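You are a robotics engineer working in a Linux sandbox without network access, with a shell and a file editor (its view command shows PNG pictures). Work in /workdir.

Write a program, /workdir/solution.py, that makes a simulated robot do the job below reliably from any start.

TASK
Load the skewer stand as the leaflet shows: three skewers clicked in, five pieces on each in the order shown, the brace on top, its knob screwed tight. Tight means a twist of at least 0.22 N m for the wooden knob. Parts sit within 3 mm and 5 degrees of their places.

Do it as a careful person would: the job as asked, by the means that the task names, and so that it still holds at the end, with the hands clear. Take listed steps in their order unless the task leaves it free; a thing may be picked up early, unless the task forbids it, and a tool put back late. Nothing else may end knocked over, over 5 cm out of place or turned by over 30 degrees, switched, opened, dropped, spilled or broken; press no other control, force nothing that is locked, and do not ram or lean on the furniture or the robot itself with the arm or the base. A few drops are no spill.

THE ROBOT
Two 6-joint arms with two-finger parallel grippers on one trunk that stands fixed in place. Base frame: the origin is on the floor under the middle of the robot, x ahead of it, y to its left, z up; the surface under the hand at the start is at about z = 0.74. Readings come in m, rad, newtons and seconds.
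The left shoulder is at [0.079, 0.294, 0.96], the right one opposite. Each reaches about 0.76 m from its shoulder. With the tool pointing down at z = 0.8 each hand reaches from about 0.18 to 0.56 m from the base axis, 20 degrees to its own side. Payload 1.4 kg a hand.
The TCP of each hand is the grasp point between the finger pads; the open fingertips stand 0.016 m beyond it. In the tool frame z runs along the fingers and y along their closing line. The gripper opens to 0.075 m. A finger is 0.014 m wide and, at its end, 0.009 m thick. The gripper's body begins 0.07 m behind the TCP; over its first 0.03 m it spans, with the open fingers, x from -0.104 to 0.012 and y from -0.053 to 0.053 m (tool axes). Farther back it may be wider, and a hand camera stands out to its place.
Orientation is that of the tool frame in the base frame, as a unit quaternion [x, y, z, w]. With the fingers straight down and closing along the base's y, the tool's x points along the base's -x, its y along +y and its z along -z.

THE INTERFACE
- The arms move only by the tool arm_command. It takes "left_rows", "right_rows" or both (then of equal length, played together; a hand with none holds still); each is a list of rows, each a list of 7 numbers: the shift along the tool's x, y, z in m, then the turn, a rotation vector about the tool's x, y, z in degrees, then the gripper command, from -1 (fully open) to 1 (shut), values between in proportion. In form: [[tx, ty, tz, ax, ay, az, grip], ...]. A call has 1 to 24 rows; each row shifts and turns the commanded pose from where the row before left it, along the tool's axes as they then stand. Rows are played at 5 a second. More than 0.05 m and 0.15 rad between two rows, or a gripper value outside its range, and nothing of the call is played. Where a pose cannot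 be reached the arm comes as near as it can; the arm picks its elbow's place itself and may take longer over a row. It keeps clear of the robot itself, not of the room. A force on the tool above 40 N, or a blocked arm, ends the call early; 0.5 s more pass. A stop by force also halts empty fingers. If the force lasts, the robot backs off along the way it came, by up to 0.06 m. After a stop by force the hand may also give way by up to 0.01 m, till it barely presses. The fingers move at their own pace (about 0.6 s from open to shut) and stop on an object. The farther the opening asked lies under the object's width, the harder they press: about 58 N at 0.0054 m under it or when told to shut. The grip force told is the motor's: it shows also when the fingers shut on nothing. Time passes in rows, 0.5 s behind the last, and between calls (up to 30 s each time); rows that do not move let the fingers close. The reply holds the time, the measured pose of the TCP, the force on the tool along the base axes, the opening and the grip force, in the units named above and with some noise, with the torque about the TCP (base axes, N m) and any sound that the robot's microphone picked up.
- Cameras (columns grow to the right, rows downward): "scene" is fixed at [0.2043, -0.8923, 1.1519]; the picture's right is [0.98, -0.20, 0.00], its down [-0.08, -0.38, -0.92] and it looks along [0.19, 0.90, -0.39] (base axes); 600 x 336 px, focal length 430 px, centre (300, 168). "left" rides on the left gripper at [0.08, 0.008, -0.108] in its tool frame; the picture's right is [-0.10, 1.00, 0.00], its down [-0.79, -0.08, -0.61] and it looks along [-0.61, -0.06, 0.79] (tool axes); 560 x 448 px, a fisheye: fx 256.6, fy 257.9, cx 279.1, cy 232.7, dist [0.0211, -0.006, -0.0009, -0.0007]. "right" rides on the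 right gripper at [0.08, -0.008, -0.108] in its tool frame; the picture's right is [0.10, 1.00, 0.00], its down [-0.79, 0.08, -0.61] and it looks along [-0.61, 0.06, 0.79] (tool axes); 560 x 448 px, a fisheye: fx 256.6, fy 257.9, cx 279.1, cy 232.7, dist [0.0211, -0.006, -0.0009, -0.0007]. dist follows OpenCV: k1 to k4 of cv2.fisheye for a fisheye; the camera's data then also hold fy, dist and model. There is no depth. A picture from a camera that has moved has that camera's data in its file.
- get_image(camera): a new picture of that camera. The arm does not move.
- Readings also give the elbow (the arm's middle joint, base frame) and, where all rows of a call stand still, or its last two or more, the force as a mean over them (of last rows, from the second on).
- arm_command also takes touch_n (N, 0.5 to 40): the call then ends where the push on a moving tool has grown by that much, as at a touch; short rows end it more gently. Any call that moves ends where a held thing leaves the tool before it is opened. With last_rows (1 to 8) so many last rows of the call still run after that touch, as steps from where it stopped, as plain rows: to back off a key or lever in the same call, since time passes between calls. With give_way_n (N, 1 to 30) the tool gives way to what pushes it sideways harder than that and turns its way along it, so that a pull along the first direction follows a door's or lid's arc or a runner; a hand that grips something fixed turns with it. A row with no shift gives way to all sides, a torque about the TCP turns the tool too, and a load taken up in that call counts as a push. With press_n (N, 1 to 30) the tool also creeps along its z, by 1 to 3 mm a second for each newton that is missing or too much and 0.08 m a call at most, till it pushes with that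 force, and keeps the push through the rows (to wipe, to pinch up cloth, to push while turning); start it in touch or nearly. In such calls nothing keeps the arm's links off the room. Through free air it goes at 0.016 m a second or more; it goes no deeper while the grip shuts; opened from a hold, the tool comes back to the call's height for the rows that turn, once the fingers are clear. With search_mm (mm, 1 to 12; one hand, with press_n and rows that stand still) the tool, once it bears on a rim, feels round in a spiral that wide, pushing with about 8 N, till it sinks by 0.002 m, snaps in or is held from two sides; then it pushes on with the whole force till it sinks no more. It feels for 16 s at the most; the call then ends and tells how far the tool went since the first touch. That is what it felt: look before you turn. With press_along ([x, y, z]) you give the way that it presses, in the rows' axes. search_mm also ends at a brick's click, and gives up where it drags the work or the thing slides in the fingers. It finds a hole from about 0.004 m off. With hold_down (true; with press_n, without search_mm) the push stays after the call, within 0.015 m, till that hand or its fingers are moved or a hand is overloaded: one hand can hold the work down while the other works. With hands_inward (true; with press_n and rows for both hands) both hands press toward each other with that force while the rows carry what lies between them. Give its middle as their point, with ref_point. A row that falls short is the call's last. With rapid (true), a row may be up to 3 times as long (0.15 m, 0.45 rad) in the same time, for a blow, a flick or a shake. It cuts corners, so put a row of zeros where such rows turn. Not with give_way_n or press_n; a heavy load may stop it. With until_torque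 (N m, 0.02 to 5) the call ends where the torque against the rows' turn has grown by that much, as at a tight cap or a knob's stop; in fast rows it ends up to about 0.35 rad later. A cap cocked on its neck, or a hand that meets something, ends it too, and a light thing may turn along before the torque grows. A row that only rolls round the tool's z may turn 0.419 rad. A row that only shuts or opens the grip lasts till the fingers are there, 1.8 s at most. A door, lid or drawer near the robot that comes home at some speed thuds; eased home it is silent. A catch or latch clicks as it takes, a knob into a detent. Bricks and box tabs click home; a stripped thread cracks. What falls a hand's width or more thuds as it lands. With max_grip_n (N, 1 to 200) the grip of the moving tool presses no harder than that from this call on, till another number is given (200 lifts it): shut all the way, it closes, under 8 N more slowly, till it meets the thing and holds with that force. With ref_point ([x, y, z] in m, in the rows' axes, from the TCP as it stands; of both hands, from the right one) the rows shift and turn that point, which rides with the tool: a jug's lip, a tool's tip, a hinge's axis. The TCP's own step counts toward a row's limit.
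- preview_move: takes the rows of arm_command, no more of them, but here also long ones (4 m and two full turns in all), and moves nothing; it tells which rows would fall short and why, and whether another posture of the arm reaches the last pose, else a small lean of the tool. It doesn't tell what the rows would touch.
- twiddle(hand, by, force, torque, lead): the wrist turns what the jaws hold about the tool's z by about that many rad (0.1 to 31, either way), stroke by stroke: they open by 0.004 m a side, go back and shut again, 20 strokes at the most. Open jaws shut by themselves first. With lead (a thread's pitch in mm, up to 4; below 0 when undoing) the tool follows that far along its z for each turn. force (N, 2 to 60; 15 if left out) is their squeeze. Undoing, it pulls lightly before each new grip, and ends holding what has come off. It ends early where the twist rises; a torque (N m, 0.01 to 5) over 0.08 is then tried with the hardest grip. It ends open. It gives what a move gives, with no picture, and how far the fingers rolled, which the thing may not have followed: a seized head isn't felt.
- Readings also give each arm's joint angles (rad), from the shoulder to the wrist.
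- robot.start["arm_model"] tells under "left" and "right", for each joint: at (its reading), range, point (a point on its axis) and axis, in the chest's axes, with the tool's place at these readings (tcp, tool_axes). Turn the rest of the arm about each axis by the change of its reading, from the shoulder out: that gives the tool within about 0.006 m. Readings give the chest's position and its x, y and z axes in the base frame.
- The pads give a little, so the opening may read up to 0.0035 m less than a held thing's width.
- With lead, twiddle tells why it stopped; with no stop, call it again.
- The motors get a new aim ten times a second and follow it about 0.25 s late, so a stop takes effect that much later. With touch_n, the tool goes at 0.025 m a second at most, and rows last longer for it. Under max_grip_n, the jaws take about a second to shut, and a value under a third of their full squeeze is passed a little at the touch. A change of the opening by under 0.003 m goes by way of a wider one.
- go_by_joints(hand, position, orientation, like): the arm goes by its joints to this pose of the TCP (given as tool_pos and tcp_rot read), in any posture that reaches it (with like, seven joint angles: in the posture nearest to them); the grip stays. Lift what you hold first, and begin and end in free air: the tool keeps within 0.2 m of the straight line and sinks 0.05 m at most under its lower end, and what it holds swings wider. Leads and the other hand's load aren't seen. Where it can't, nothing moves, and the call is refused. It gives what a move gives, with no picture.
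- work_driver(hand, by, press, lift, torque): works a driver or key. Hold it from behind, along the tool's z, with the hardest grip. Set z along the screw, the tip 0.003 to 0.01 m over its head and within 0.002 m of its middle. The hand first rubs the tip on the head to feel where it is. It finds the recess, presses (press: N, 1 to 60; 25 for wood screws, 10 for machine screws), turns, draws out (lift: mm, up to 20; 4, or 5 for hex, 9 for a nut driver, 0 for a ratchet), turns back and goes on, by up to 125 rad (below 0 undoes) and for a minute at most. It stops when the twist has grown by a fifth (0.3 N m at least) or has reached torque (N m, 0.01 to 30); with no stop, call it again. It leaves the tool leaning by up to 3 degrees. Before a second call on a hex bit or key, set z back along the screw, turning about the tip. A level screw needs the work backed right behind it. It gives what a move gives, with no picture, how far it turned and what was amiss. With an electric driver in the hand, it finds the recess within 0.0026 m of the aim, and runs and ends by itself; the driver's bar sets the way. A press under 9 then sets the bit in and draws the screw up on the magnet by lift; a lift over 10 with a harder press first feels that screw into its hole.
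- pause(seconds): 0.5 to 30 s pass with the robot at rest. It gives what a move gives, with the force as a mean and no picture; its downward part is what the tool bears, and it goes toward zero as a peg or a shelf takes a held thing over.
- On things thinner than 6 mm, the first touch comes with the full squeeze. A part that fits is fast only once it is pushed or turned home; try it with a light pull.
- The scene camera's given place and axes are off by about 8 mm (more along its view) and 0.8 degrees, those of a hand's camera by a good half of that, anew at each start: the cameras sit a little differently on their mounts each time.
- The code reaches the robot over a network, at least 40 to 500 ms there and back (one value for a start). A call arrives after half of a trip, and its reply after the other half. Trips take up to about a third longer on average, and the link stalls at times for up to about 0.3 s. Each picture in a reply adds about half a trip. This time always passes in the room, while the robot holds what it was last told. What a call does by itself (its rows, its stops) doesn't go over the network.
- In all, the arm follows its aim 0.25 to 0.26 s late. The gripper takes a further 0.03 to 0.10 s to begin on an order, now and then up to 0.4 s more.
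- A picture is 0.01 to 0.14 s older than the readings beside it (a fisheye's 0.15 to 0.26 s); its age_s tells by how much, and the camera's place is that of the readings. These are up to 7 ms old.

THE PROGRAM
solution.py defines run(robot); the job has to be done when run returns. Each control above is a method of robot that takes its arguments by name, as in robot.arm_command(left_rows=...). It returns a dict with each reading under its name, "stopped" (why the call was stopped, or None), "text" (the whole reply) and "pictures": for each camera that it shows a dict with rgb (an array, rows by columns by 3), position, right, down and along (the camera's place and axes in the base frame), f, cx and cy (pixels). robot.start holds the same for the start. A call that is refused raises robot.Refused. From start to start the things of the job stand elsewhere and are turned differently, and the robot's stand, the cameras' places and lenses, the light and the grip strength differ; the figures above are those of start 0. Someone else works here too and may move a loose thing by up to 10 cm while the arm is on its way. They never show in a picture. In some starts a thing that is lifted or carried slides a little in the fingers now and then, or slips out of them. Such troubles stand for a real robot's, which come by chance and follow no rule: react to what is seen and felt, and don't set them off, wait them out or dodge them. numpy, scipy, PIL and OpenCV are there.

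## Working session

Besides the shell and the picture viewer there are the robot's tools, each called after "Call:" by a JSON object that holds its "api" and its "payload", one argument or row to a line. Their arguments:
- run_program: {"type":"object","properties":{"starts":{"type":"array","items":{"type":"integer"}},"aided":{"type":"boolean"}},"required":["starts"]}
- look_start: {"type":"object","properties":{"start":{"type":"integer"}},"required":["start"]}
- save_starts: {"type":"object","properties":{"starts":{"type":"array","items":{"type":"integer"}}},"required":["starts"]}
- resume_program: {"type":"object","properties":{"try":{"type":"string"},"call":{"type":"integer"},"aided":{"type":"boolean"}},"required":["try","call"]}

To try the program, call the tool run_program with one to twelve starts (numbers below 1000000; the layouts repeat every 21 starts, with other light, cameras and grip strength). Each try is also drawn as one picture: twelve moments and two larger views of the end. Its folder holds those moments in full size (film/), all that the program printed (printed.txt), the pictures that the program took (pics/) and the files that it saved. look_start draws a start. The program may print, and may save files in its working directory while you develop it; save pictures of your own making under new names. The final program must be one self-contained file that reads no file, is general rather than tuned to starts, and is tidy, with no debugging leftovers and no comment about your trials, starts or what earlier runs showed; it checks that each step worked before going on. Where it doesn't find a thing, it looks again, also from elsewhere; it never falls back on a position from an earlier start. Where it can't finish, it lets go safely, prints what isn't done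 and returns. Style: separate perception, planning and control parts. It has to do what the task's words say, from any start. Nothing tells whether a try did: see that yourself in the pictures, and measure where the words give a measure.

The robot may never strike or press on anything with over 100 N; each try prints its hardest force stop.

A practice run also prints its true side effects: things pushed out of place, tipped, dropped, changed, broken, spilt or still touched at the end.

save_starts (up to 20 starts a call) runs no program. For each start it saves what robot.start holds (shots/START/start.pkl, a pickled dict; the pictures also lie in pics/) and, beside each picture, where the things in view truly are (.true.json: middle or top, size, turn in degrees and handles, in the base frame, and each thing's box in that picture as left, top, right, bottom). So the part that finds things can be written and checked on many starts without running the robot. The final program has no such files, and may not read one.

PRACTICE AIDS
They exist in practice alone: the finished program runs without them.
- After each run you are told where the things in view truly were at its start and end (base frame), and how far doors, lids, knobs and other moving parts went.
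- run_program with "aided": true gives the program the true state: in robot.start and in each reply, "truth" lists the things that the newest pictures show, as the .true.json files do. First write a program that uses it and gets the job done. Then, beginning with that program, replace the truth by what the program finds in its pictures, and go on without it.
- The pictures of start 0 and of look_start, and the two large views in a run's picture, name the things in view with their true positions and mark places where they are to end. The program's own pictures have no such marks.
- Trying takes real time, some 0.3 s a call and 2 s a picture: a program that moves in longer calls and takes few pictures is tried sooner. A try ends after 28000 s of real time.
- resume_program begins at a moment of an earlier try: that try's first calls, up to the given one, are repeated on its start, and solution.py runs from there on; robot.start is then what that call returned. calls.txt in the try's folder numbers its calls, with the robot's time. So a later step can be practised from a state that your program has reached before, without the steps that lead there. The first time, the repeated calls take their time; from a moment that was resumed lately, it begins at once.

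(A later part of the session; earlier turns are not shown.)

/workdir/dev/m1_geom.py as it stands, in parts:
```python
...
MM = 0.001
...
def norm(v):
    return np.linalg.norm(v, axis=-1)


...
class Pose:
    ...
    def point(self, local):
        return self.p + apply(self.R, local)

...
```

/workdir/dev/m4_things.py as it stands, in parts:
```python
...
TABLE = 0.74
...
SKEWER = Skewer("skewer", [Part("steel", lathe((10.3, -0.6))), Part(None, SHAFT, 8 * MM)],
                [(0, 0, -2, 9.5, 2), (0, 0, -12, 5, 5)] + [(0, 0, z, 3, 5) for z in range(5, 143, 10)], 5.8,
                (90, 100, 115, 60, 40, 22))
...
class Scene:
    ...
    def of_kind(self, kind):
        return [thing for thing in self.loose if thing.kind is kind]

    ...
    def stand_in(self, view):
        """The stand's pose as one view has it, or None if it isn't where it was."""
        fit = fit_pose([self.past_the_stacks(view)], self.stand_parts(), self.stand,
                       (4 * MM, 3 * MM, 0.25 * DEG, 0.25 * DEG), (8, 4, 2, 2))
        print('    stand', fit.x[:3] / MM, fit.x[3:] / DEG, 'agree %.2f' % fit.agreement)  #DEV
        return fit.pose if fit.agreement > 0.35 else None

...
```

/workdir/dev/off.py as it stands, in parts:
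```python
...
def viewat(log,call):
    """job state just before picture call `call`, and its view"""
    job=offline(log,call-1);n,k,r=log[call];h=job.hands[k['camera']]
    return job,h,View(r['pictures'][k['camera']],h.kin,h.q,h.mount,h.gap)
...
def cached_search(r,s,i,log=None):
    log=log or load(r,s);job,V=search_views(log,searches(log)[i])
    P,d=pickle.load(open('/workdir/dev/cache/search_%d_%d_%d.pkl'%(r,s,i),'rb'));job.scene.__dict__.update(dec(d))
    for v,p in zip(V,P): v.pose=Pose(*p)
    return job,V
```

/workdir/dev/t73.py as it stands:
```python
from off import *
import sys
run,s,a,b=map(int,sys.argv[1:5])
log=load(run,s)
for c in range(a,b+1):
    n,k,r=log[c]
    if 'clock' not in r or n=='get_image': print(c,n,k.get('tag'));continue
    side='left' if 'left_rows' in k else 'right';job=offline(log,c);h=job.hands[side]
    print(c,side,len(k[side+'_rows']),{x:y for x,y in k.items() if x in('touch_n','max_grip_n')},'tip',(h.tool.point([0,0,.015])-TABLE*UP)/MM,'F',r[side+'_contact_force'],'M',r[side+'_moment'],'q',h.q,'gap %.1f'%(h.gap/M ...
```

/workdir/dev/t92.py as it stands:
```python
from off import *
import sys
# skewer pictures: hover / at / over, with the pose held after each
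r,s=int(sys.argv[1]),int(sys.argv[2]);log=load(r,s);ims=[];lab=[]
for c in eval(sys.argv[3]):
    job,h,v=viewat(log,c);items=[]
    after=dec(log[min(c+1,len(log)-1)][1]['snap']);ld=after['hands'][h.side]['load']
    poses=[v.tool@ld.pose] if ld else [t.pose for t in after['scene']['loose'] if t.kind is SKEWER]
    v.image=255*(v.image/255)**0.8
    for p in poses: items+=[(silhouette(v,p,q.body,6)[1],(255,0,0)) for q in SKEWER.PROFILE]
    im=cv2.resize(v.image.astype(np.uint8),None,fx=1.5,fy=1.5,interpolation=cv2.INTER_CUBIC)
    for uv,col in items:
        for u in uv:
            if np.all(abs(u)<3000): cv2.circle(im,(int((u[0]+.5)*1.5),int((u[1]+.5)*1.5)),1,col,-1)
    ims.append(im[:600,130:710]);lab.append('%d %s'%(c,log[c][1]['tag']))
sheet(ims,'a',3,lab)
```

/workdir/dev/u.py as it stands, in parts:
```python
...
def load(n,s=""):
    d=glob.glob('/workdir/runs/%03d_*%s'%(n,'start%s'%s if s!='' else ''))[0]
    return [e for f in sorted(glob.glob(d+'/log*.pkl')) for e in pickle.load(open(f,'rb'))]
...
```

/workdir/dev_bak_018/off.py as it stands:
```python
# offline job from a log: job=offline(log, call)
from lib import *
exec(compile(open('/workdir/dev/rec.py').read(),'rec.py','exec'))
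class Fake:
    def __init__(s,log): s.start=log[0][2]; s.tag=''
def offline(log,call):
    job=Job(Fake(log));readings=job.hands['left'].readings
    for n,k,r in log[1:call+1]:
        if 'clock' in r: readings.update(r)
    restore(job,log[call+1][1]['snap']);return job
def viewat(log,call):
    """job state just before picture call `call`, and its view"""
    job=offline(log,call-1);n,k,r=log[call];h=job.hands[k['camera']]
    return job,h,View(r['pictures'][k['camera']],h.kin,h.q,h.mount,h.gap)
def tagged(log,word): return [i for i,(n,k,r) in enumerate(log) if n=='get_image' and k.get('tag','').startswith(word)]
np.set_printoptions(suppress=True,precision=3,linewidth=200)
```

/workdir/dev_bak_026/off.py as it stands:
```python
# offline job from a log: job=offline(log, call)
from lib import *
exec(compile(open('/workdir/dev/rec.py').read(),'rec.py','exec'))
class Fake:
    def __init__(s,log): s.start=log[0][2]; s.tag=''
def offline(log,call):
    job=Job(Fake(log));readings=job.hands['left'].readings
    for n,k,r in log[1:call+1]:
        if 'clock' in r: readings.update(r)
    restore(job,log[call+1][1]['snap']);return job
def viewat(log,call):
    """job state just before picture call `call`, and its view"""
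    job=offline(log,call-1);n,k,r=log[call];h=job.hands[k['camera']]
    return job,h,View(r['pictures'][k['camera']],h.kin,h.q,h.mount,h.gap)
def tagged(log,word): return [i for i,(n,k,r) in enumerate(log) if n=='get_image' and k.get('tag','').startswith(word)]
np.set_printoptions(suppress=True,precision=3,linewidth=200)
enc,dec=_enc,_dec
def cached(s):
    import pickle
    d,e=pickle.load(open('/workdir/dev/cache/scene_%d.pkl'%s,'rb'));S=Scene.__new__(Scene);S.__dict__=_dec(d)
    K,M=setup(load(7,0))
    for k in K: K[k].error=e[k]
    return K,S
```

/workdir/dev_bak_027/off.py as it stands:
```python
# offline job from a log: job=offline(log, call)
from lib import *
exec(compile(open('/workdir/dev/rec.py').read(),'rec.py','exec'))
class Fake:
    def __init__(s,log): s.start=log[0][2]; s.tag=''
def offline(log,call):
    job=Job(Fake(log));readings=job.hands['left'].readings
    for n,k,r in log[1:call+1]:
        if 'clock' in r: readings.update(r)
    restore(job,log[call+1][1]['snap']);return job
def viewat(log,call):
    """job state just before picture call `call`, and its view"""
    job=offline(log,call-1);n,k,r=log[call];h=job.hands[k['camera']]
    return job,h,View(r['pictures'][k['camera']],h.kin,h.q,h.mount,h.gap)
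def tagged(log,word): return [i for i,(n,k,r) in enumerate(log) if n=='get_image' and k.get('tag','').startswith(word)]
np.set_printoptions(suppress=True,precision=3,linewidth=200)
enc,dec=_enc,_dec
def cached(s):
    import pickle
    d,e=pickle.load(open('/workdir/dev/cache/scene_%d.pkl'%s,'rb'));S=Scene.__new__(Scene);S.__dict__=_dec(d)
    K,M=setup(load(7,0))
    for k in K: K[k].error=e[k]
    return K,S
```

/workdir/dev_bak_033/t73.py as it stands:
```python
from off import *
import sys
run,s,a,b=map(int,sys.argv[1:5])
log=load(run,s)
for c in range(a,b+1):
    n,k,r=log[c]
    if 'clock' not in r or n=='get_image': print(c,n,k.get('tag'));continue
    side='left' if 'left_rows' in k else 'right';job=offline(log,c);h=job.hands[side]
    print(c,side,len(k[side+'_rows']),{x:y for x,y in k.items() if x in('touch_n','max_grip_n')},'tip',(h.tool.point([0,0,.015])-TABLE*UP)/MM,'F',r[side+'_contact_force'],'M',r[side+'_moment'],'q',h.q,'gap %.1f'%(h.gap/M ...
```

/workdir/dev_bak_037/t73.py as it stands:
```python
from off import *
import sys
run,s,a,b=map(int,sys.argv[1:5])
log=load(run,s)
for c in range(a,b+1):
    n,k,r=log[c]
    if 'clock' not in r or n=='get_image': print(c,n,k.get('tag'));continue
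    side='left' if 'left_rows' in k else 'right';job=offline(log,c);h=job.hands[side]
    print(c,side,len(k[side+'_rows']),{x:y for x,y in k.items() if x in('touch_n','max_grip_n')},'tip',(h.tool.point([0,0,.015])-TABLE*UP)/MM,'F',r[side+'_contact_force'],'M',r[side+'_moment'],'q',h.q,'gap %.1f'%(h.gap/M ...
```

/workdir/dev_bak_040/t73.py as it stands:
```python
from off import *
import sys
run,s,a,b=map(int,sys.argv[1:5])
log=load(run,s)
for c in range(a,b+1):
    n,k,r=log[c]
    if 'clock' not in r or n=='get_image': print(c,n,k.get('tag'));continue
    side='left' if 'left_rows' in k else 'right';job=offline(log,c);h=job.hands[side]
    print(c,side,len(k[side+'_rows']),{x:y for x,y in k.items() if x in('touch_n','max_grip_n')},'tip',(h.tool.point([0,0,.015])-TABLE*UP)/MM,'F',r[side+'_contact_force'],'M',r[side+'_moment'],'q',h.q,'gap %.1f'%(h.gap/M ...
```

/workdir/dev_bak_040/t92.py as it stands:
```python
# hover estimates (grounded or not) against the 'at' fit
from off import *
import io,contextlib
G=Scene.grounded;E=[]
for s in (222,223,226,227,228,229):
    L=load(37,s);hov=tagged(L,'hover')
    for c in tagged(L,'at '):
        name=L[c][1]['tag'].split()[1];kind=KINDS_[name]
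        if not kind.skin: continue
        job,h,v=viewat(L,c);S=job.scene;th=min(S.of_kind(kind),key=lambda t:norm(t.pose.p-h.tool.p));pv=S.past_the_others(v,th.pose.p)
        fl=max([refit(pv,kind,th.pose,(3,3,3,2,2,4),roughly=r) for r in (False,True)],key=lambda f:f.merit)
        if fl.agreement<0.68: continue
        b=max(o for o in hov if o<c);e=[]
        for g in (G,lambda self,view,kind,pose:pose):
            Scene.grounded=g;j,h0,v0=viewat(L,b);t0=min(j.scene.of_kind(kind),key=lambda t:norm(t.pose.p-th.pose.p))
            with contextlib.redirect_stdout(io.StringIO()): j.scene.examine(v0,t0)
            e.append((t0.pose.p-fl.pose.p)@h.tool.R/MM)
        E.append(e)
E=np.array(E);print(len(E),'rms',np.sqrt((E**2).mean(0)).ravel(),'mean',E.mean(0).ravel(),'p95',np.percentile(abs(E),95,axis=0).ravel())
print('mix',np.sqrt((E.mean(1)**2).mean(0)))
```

Call:
{"api": "resume_program", "payload": {
  "try": "041_start436",
  "call": 66
}}

```text
start 436: the program ran to its end; ended at 611 s after 273 calls; force stops 0; side effects: none; picture: runs/043_start436/film.png
truly, at the start (base frame, m): skewer stand middle [0.413, -0.118, 0.831], turned -91.0 degrees; three-armed brace middle [0.339, -0.378, 0.773], turned -99.0 degrees; red onion piece middle [0.503, 0.165, 0.759], turned 98.0 degrees; red onion piece middle [0.474, 0.036, 0.757], turned 46.0 degrees; red onion piece middle [0.503, 0.226, 0.759], turned 153.0 degrees; pork cube middle [0.367, 0.267, 0.759], turned -64.0 degrees; pork cube middle [0.546, 0.053, 0.763], turned -123.0 degrees; pork cube middle [0.553, -0.014, 0.753], turned 2.0 degrees; pickle chunk middle [0.276, 0.273, 0.749], turned -110.0 degrees; pickle chunk middle [0.641, 0.255, 0.749], turned 62.0 degrees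; pickle chunk middle [0.505, 0.293, 0.749], turned 66.0 degrees; smoked sausage chunk middle [0.431, 0.201, 0.761], turned -35.0 degrees; smoked sausage chunk middle [0.347, 0.188, 0.761], turned -68.0 degrees; smoked sausage chunk middle [0.447, 0.315, 0.751], turned -78.0 degrees; pineapple chunk middle [0.631, 0.173, 0.75], turned 102.0 degrees; pineapple chunk middle [0.244, 0.188, 0.75], turned -153.0 degrees
truly, at the end (base frame, m): skewer stand middle [0.413, -0.118, 0.831], turned -91.0 degrees; three-armed brace middle [0.339, -0.379, 0.773], turned -97.0 degrees; red onion piece middle [0.503, 0.165, 0.759], turned 98.0 degrees; red onion piece middle [0.474, 0.036, 0.757], turned 46.0 degrees; red onion piece middle [0.503, 0.226, 0.759], turned 153.0 degrees; pork cube middle [0.367, 0.267, 0.759], turned -64.0 degrees; pork cube middle [0.546, 0.053, 0.763], turned -123.0 degrees; pork cube middle [0.553, -0.014, 0.753], turned 2.0 degrees; pickle chunk middle [0.276, 0.273, 0.749], turned -110.0 degrees; pickle chunk middle [0.641, 0.255, 0.749], turned 62.0 degrees; pickle chunk middle [0.505, 0.293, 0.749], turned 66.0 degrees; smoked sausage chunk middle [0.431, 0.201, 0.761], turned -35.0 degrees; smoked sausage chunk middle [0.347, 0.188, 0.761], turned -68.0 degrees; smoked sausage chunk middle [0.447, 0.315, 0.751], turned -78.0 degrees; pineapple chunk middle [0.631, 0.173, 0.75], turned 102.0 degrees; pineapple chunk middle [0.244, 0.188, 0.75], turned -153.0 degrees
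get round it
[306 540s] skewer right [ 305.41 -592.76  745.65] to [439.9  -61.15 770.5 ] cost 5.38 tilt 29 hold 52
    ways ['92: 0.51']
    examine [-7.12 -5.44 -1.64] tilt 92 agree 0.51
Setback with the skewer: it lies otherwise than it seemed
Setback with the skewer: there is no way to take it
    follow stand [ 0.6  -0.56  0.  ] [0.5, 0.37, 0.39, 0.41, 0.46, 0.5, 0.45, 0.38, 0.37, 0.37, 0.37]
    line 0.75 [ 312.02 -266.24  746.64] [ 0.99 -0.14  0.05] collar 0.55 agree 0.63
    line 0.56 [ 294.12 -586.67  768.62] [0.43 0.71 0.56] collar 0.47 agree 0.39
    line 0.54 [ 302.37 -592.03  752.68] [ 0.83  0.55 -0.07] collar 0.63 agree 0.72
    line 0.54 [543.21 -46.07 842.18] [ 0.44 -0.68 -0.59] collar 0.38 agree 0.34
    line 0.53 [ 441.25 -290.81  726.84] [-0.73 -0.57  0.38] collar 0.37 agree 0.29
    line 0.48 [ 617.01 -271.48  755.24] [-0.63 -0.28  0.73] collar 0.35 agree 0.31
    new pineapple [553.98 249.96 761.  ] tilt 0 score 1.19 4
    new pineapple [624.82 175.13 750.03] tilt 0 score 1.16 4
    new pineapple [237.78 189.16 750.88] tilt 0 score 1.13 4
    new sausage [341.1  189.25 762.84] tilt 0 score 1.10 4
    new onion [496.52 166.88 759.67] tilt 0 score 1.08 4
    new pickle [497.78 294.87 749.41] tilt 0 score 1.08 4
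    new pickle [633.83 257.47 749.05] tilt 0 score 1.07 4
    new sausage [425.33 202.47 762.07] tilt 0 score 1.03 4
    new onion [496.06 227.76 760.23] tilt 0 score 1.03 4
    new pork [546.18 -11.85 753.39] tilt 0 score 1.02 4
    new pickle [269.78 274.3  749.68] tilt 0 score 1.01 4
    new pork [359.85 268.19 759.38] tilt 23 score 1.00 4
    new onion [467.25  38.71 757.16] tilt 30 score 0.98 4
    new pork [539.92  55.72 763.63] tilt 0 score 1.07 3
    new sausage [441.12 318.25 750.83] tilt 0 score 0.78 4
    new knob [ 570.68 -171.11  767.33] tilt 0 score 0.98 4
    new knob [434.66 275.67 766.17] tilt 0 score 0.99 1
search 334 12 {'skewer': 2, 'onion': 3, 'pork': 3, 'pickle': 3, 'sausage': 3, 'pineapple': 3, 'brace': 1, 'knob': 2}
[334 577s] skewer right [ 302.37 -592.03  752.68] to [413.15  53.54 760.32] cost 5.46 tilt 4 hold 90
    ways ['97: 0.34']
    examine [-1.19 -2.91 -1.1 ] tilt 97 agree 0.34
Setback with the skewer: it lies otherwise than it seemed
[336 604s] skewer right [ 301.18 -594.95  751.58] to [313.54  26.85 760.32] cost 7.64 tilt 7 hold 90
    ways ['88: 0.67']
    examine [ 1.48  0.01 -3.38] tilt 88 agree 0.67
Setback with the skewer: it lies otherwise than it seemed
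Giving up no headway with the skewer
```

```bash
cd /workdir/dev; grep -vE "^      aim|^    (stand|new|line|follow)" ../runs/043_start436/printed.txt | cut -c1-150 | sed -n '18,140p'
```

```text
    examine [ 8.75  0.58 -2.66] tilt 84 agree 0.67
    at [-3.19  0.51  1.92] [0.03 0.32 0.09] agree 0.79 short [-0.4   1.65 -3.63]
    gap 4.0 held [-0.37  0.82 -2.88]
Setback with the skewer: it slipped out of the jaws
    > 126 stopped in row 2 (right hand): the held thing left the tool; the commanded pose is now the measured one
search 150 11 {'skewer': 2, 'onion': 3, 'pork': 3, 'pickle': 3, 'sausage': 3, 'pineapple': 3, 'brace': 1, 'knob': 1}
[150 220s] skewer right [ 302.41 -594.    753.1 ] to [439.9  -61.84 770.5 ] cost 3.95 tilt 30 hold 64
    ways ['103: 0.42']
    examine [ 0.71 -4.91 -4.53] tilt 103 agree 0.42
Setback with the skewer: it lies otherwise than it seemed
[152 245s] skewer right [ 316.21 -266.95  746.95] to [ 420.   -327.08  760.32] cost 7.46 tilt 16 hold 90
    ways ['79: 0.31']
    examine [ 2.67 -1.17  0.42] tilt 79 agree 0.31
    at [ 1.38 -3.26 -3.  ] [ 0.39  1.72 -0.24] agree 0.25 short [ 1.15 -0.56  2.03]
    gap 0.0 held [ 1.15 -0.18  1.8 ]
Setback with the skewer: the jaws missed it
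[161 258s] skewer right [ 318.88 -268.12  747.37] to [439.9  -61.84 770.5 ] cost 3.23 tilt 27 hold 52
    ways ['81: 0.25']
    examine [ 4.75 -3.83 -0.3 ] tilt 81 agree 0.25
    looks [] (np.float32(46.59994), np.float32(0.3378263))
Setback with the skewer: it isn't where it was
Setback with the skewer: there is no way to take it
search 187 11 {'skewer': 0, 'onion': 3, 'pork': 3, 'pickle': 3, 'sausage': 3, 'pineapple': 3, 'brace': 1, 'knob': 1}
Setback with the skewer: it isn't to be seen
search 213 12 {'skewer': 2, 'onion': 3, 'pork': 3, 'pickle': 3, 'sausage': 3, 'pineapple': 3, 'brace': 1, 'knob': 1}
[213 342s] skewer right [ 303.87 -593.43  752.73] to [440.28 -61.3  770.51] cost 3.93 tilt 30 hold 64
    ways ['95: 0.68']
    examine [ 1.14 -3.36 -2.76] tilt 95 agree 0.68
Setback with the skewer: it lies otherwise than it seemed
[215 370s] skewer right [ 305.01 -596.79  749.97] to [440.28 -61.3  770.51] cost 7.05 tilt 31 hold 64
    ways ['101: 0.39']
    examine [ 0.56 -0.64 -0.34] tilt 101 agree 0.39
Setback with the skewer: it lies otherwise than it seemed
[217 372s] skewer right [ 317.31 -266.84  746.73] to [ 420.   -292.08  760.32] cost 7.26 tilt 15 hold 90
    ways ['90: 0.52']
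    examine [-0.21 -0.62 -2.73] tilt 90 agree 0.52
Setback with the skewer: it lies otherwise than it seemed
Setback with the skewer: there is no way to take it
search 245 12 {'skewer': 2, 'onion': 3, 'pork': 3, 'pickle': 3, 'sausage': 3, 'pineapple': 3, 'brace': 1, 'knob': 1}
[245 411s] skewer right [ 302.79 -594.87  751.53] to [ 420.   -327.08  760.32] cost 5.34 tilt 3 hold 90
    ways ['99: 0.51']
    examine [-0.28 -3.17 -1.75] tilt 99 agree 0.51
Setback with the skewer: it lies otherwise than it seemed
Setback with the skewer: there is no way to take it
search 271 11 {'skewer': 1, 'onion': 3, 'pork': 3, 'pickle': 3, 'sausage': 3, 'pineapple': 3, 'brace': 1, 'knob': 1}
[271 471s] skewer right [ 303.04 -592.6   754.41] to [ 401.13 -435.44  760.32] cost 6.66 tilt 6 hold 90
    ways ['94: 0.57']
    examine [-0.67  0.87 -3.25] tilt 94 agree 0.57
    at [-0.81 -2.07 -4.47] [ 0.99 -1.76 -0.06] agree 0.56 short [ 2.71  1.61 11.18]
    at [ 1.82 -1.31 -4.48] [ 0.84 -1.52  2.17] agree 0.45 short [ 0.41  7.92 12.54]
Setback with the skewer: the jaws don't get round it
[284 510s] skewer right [ 302.37 -591.73  751.15] to [ 401.13 -435.44  760.32] cost 7.53 tilt 7 hold 90
    ways ['94: 0.73']
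    examine [-1.67 -1.52 -3.08] tilt 94 agree 0.73
Setback with the skewer: it lies otherwise than it seemed
[286 512s] skewer right [ 300.7  -593.25  748.07] to [ 401.13 -435.44  760.32] cost 8.21 tilt 6 hold 90
    ways ['80: 0.53']
    examine [ 4.72  0.49 -2.42] tilt 80 agree 0.53
    at [ 1.98  1.15 -3.45] [-0.48  0.43  1.73] agree 0.58 short [-2.95  0.12  7.9 ]
    at [ 1.04  2.19 -3.82] [-0.99  1.45 -0.45] agree 0.60 short [ 0.13  5.11 12.  ]
Setback with the skewer: the jaws don't get round it
[306 540s] skewer right [ 305.41 -592.76  745.65] to [439.9  -61.15 770.5 ] cost 5.38 tilt 29 hold 52
    ways ['92: 0.51']
    examine [-7.12 -5.44 -1.64] tilt 92 agree 0.51
Setback with the skewer: it lies otherwise than it seemed
Setback with the skewer: there is no way to take it
search 334 12 {'skewer': 2, 'onion': 3, 'pork': 3, 'pickle': 3, 'sausage': 3, 'pineapple': 3, 'brace': 1, 'knob': 2}
[334 577s] skewer right [ 302.37 -592.03  752.68] to [413.15  53.54 760.32] cost 5.46 tilt 4 hold 90
    ways ['97: 0.34']
    examine [-1.19 -2.91 -1.1 ] tilt 97 agree 0.34
Setback with the skewer: it lies otherwise than it seemed
[336 604s] skewer right [ 301.18 -594.95  751.58] to [313.54  26.85 760.32] cost 7.64 tilt 7 hold 90
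    ways ['88: 0.67']
    examine [ 1.48  0.01 -3.38] tilt 88 agree 0.67
Setback with the skewer: it lies otherwise than it seemed
Giving up no headway with the skewer
```

```bash
cd /workdir/dev; grep -vE "^      aim|^    (stand|new|line|follow)" ../runs/043_start436/printed.txt | cut -c1-150 | sed -n '1,18p'; python3 - <<'EOF'
from off import *
log=load(43,436);print([(i,k['tag'][:5]) for i,(n,k,r) in enumerate(log) if n=='get_image' and i>66 and k['tag']!='search'])
EOF
```

```text
    > 80 heard: thud
search 91 12 {'skewer': 2, 'onion': 3, 'pork': 3, 'pickle': 3, 'sausage': 3, 'pineapple': 3, 'brace': 1, 'knob': 1}
[91 122s] skewer right [ 484.95 -456.07  774.5 ] to [ 343.08 -114.41  770.5 ] cost 0.08 tilt 10 hold 10
    ways ['1: 0.68']
    examine [-3.1  -2.13 -0.  ] tilt 1 agree 0.68
    at [-0.8  -1.08  1.52] [-0.45  0.58  0.1 ] agree 0.80 short [ 1.66 -0.75  2.86]
    gap 4.8 held [ 2.32 -1.08  2.64]
    in hand [-2.09 -0.31 -2.73] [-0.52 -0.46  0.02] agree 0.94
    miss [0.32 2.13] height 42.3 lean 0.0
    in hand [-2.44 -0.39 -2.02] [-0.64 -0.52 -0.01] agree 0.94
    miss [-1.32 -2.14] height 9.6 lean 0.5
    dipped 3.9 off [0.32 0.46] F [ 0.1 -0.3 -0.5]
    > 111 heard: snap
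    lowered 13.1 of 28.0 off [0.79 1.01] F [ 2.5  0.9 12.7] gap 4.7
    shows [-0.36 -0.05  0.05] [ 0.17  0.02 -0.16] agree 0.80
[114 172s] skewer right [ 424.53 -196.36  757.54] to [386.46 153.15 760.32] cost 5.05 tilt 6 hold -77
    ways ['84: 0.67']
    examine [ 8.75  0.58 -2.66] tilt 84 agree 0.67
[(93, 'hover'), (96, 'at sk'), (102, 'over '), (105, 'over '), (114, 'done '), (116, 'hover'), (120, 'at sk'), (152, 'hover'), (154, 'hover'), (158, 'at sk'), (163, 'hover'), (215, 'hover'), (217, 'hover'), (219, 'hover'), (247, 'hover'), (273, 'hover'), (277, 'at sk'), (283, 'at sk'), (286, 'hover'), (288, 'hover'), (292, 'at sk'), (299, 'at sk'), (308, 'hover'), (336, 'hover'), (338, 'hover')]
```

```bash
cd /workdir/dev; python3 t92.py 43 436 "[116,120,152,154,158,163,273,277,283]"; python3 t73.py 43 436 116 128 | cut -c1-200
```

```text
116 get_image hover skewer
117 right 5 {} tip [ 332.567 -226.335   34.959] F [-0.1, -0.5, -0.3] M [-0.02, 0.02, -0.01] q [0.255 0.358 2.222 0.419 1.569 0.037] gap 19.6 
118 right 2 {} tip [ 337.299 -225.836   34.724] F [0.2, -0.1, 0.3] M [0.0, 0.01, 0.02] q [0.257 0.358 2.222 0.4   1.576 0.037] gap 19.6 
119 right 4 {'touch_n': 12} tip [ 337.067 -226.482   15.638] F [0.8, -0.1, 0.6] M [-0.01, 0.0, -0.03] q [0.255 0.419 2.236 0.333 1.576 0.037] gap 19.6 
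120 get_image at skewer
121 right 2 {} tip [ 337.997 -225.146   15.536] F [0.5, -0.3, 0.5] M [-0.02, -0.01, 0.01] q [0.253 0.419 2.236 0.328 1.567 0.037] gap 19.6 
122 right 2 {'touch_n': 12} tip [ 331.874 -225.938   16.552] F [1.0, -0.4, 0.0] M [-0.01, -0.01, -0.02] q [0.257 0.412 2.243 0.346 1.569 0.037] gap 19.6 
123 right 2 {} tip [ 336.802 -225.827   15.735] F [-0.3, -0.6, 0.1] M [0.0, 0.01, -0.01] q [0.253 0.414 2.243 0.325 1.569 0.037] gap 19.6 
124 right 1 {'max_grip_n': 200} tip [ 336.758 -225.627   15.743] F [-0.4, 0.4, -0.1] M [0.0, 0.03, -0.02] q [0.255 0.414 2.243 0.325 1.571 0.037] gap 4.0 
125 right 5 {} tip [ 334.793 -226.432   43.561] F [-0.5, 1.2, -0.6] M [-0.02, 0.03, -0.02] q [0.253 0.332 2.213 0.443 1.569 0.035] gap 0.0 
126 right 12 {} tip [ 335.963 -227.237   45.94 ] F [-1.1, -0.1, -0.3] M [-0.01, 0.02, 0.01] q [0.251 0.323 2.213 0.445 1.573 0.04 ] gap 0.0 stopped in row 2 (right hand):
127 right 12 {} tip [ 268.757 -420.293  232.041] F [-1.2, 0.0, -0.1] M [0.01, 0.03, -0.04] q [-0.501  0.056  1.747  1.312  1.567 -0.154] gap 0.0 
128 left 10 {} tip [493.226 154.122 257.24 ] F [-0.9, 1.0, -0.6] M [0.02, 0.03, -0.02] q [0.321 0.424 1.223 0.981 1.583 0.173] gap 74.7 
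```

View /workdir/v/a.png

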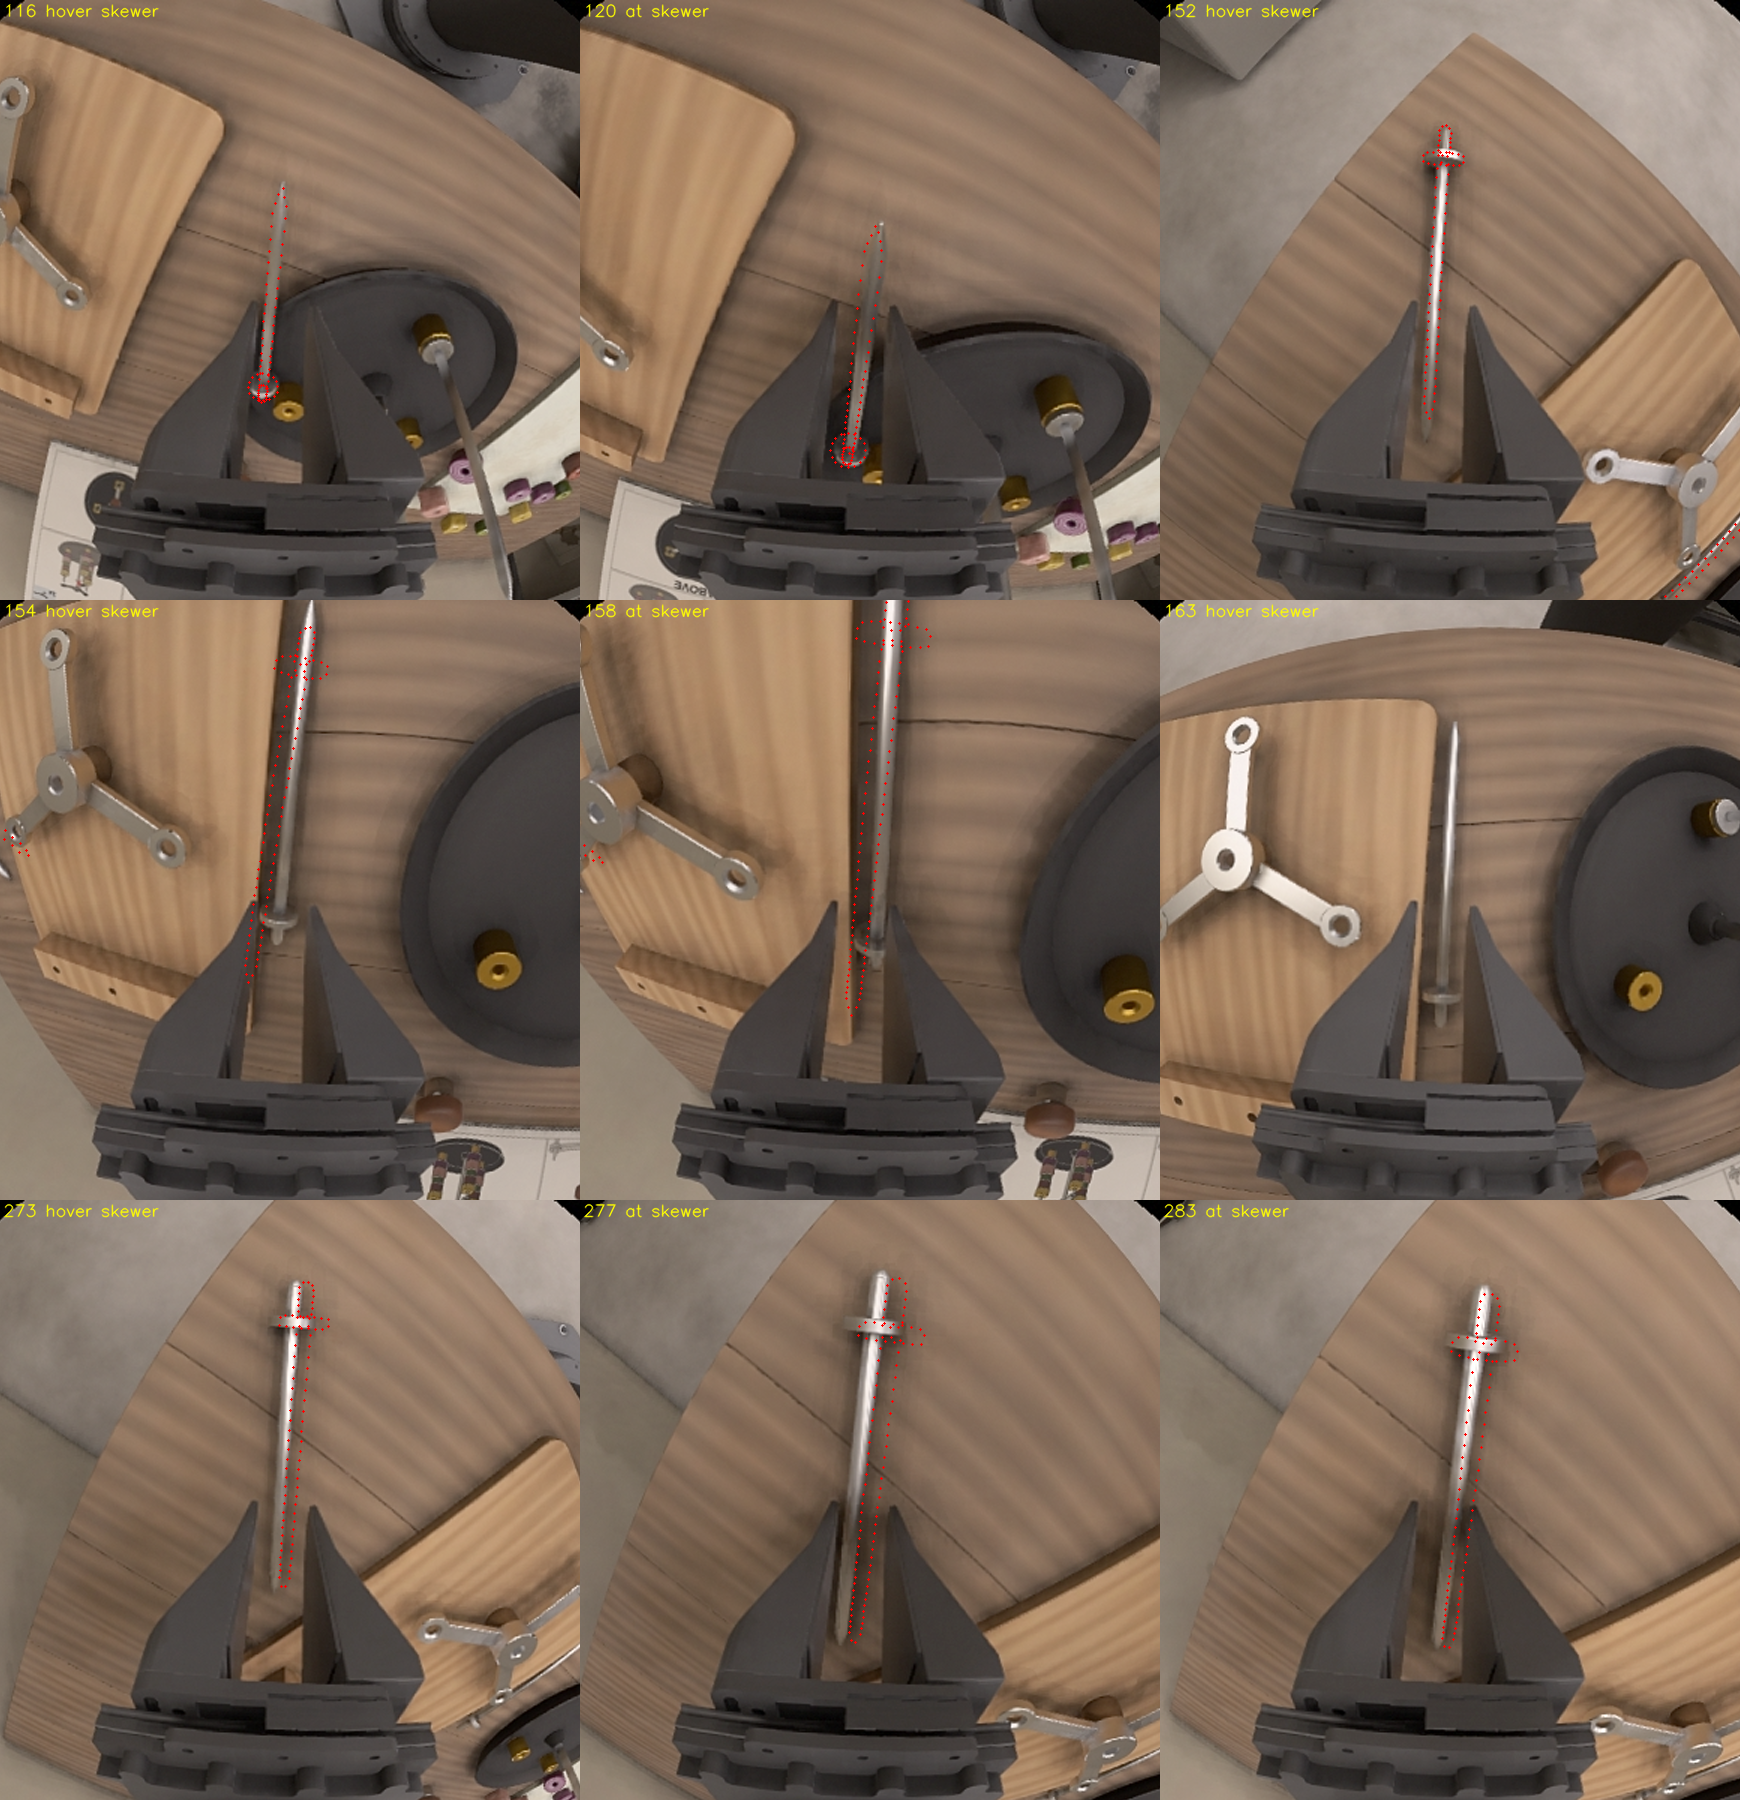

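```bash
cd /workdir/dev; cat mkcache.py; python3 mkcache.py "[(43,436,[0,1,2,3])]" | grep -E "line|follow" ; cat > _a.py <<'EOF'
from off import *
log=load(43,436)
for c in (116,120):
    job,h,v=viewat(log,c);S=job.scene;S.fitted=S.fitted[1:];st=S.stand_in(v)
job,V=cached_search(43,436,0,log);S=job.scene
for t in S.of_kind(SKEWER): 
    print(t.pose.p/MM,t.pose.axis,[(z,round(norm((t.pose.point([0,0,z*MM])-S.stand.p)[:2])/MM),round((t.pose.point([0,0,z*MM])[2]-TABLE)/MM,1)) for z in range(-20,150,20)])
EOF
python3 _a.py
```

```text
from off import *
import sys
for r,s,idx in eval(sys.argv[1]):
    log=load(r,s);G=searches(log)
    for i in idx:
        job,V=search_views(log,G[i]);S=job.scene
        import io,contextlib
        with contextlib.redirect_stdout(io.StringIO()): S.renew(V)
        pickle.dump(([(v.pose.p,v.pose.R) for v in V],enc(S.__dict__)),open('cache/search_%d_%d_%d.pkl'%(r,s,i),'wb'))
    stand [ 3.843 -0.326 -0.489] [-0.234 -0.008 -0.39 ] agree 0.81
    stand [ 3.915  1.455 -0.087] [-0.201 -0.118 -0.259] agree 0.74
[ 484.95  -456.073  774.499] [-0.  0.  1.] [(-20, 349, np.float64(14.5)), (0, 349, np.float64(34.5)), (20, 349, np.float64(54.5)), (40, 349, np.float64(74.5)), (60, 349, np.float64(94.5)), (80, 349, np.float64(114.5)), (100, 349, np.float64(134.5)), (120, 349, np.float64(154.5)), (140, 349, np.float64(174.5))]
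[ 424.535 -196.361  757.541] [-0.944 -0.302  0.13 ] [(-20, 83, np.float64(14.9)), (0, 82, np.float64(17.5)), (20, 87, np.float64(20.1)), (40, 95, np.float64(22.7)), (60, 106, np.float64(25.3)), (80, 120, np.float64(27.9)), (100, 135, np.float64(30.5)), (120, 151, np.float64(33.1)), (140, 168, np.float64(35.7))]
```

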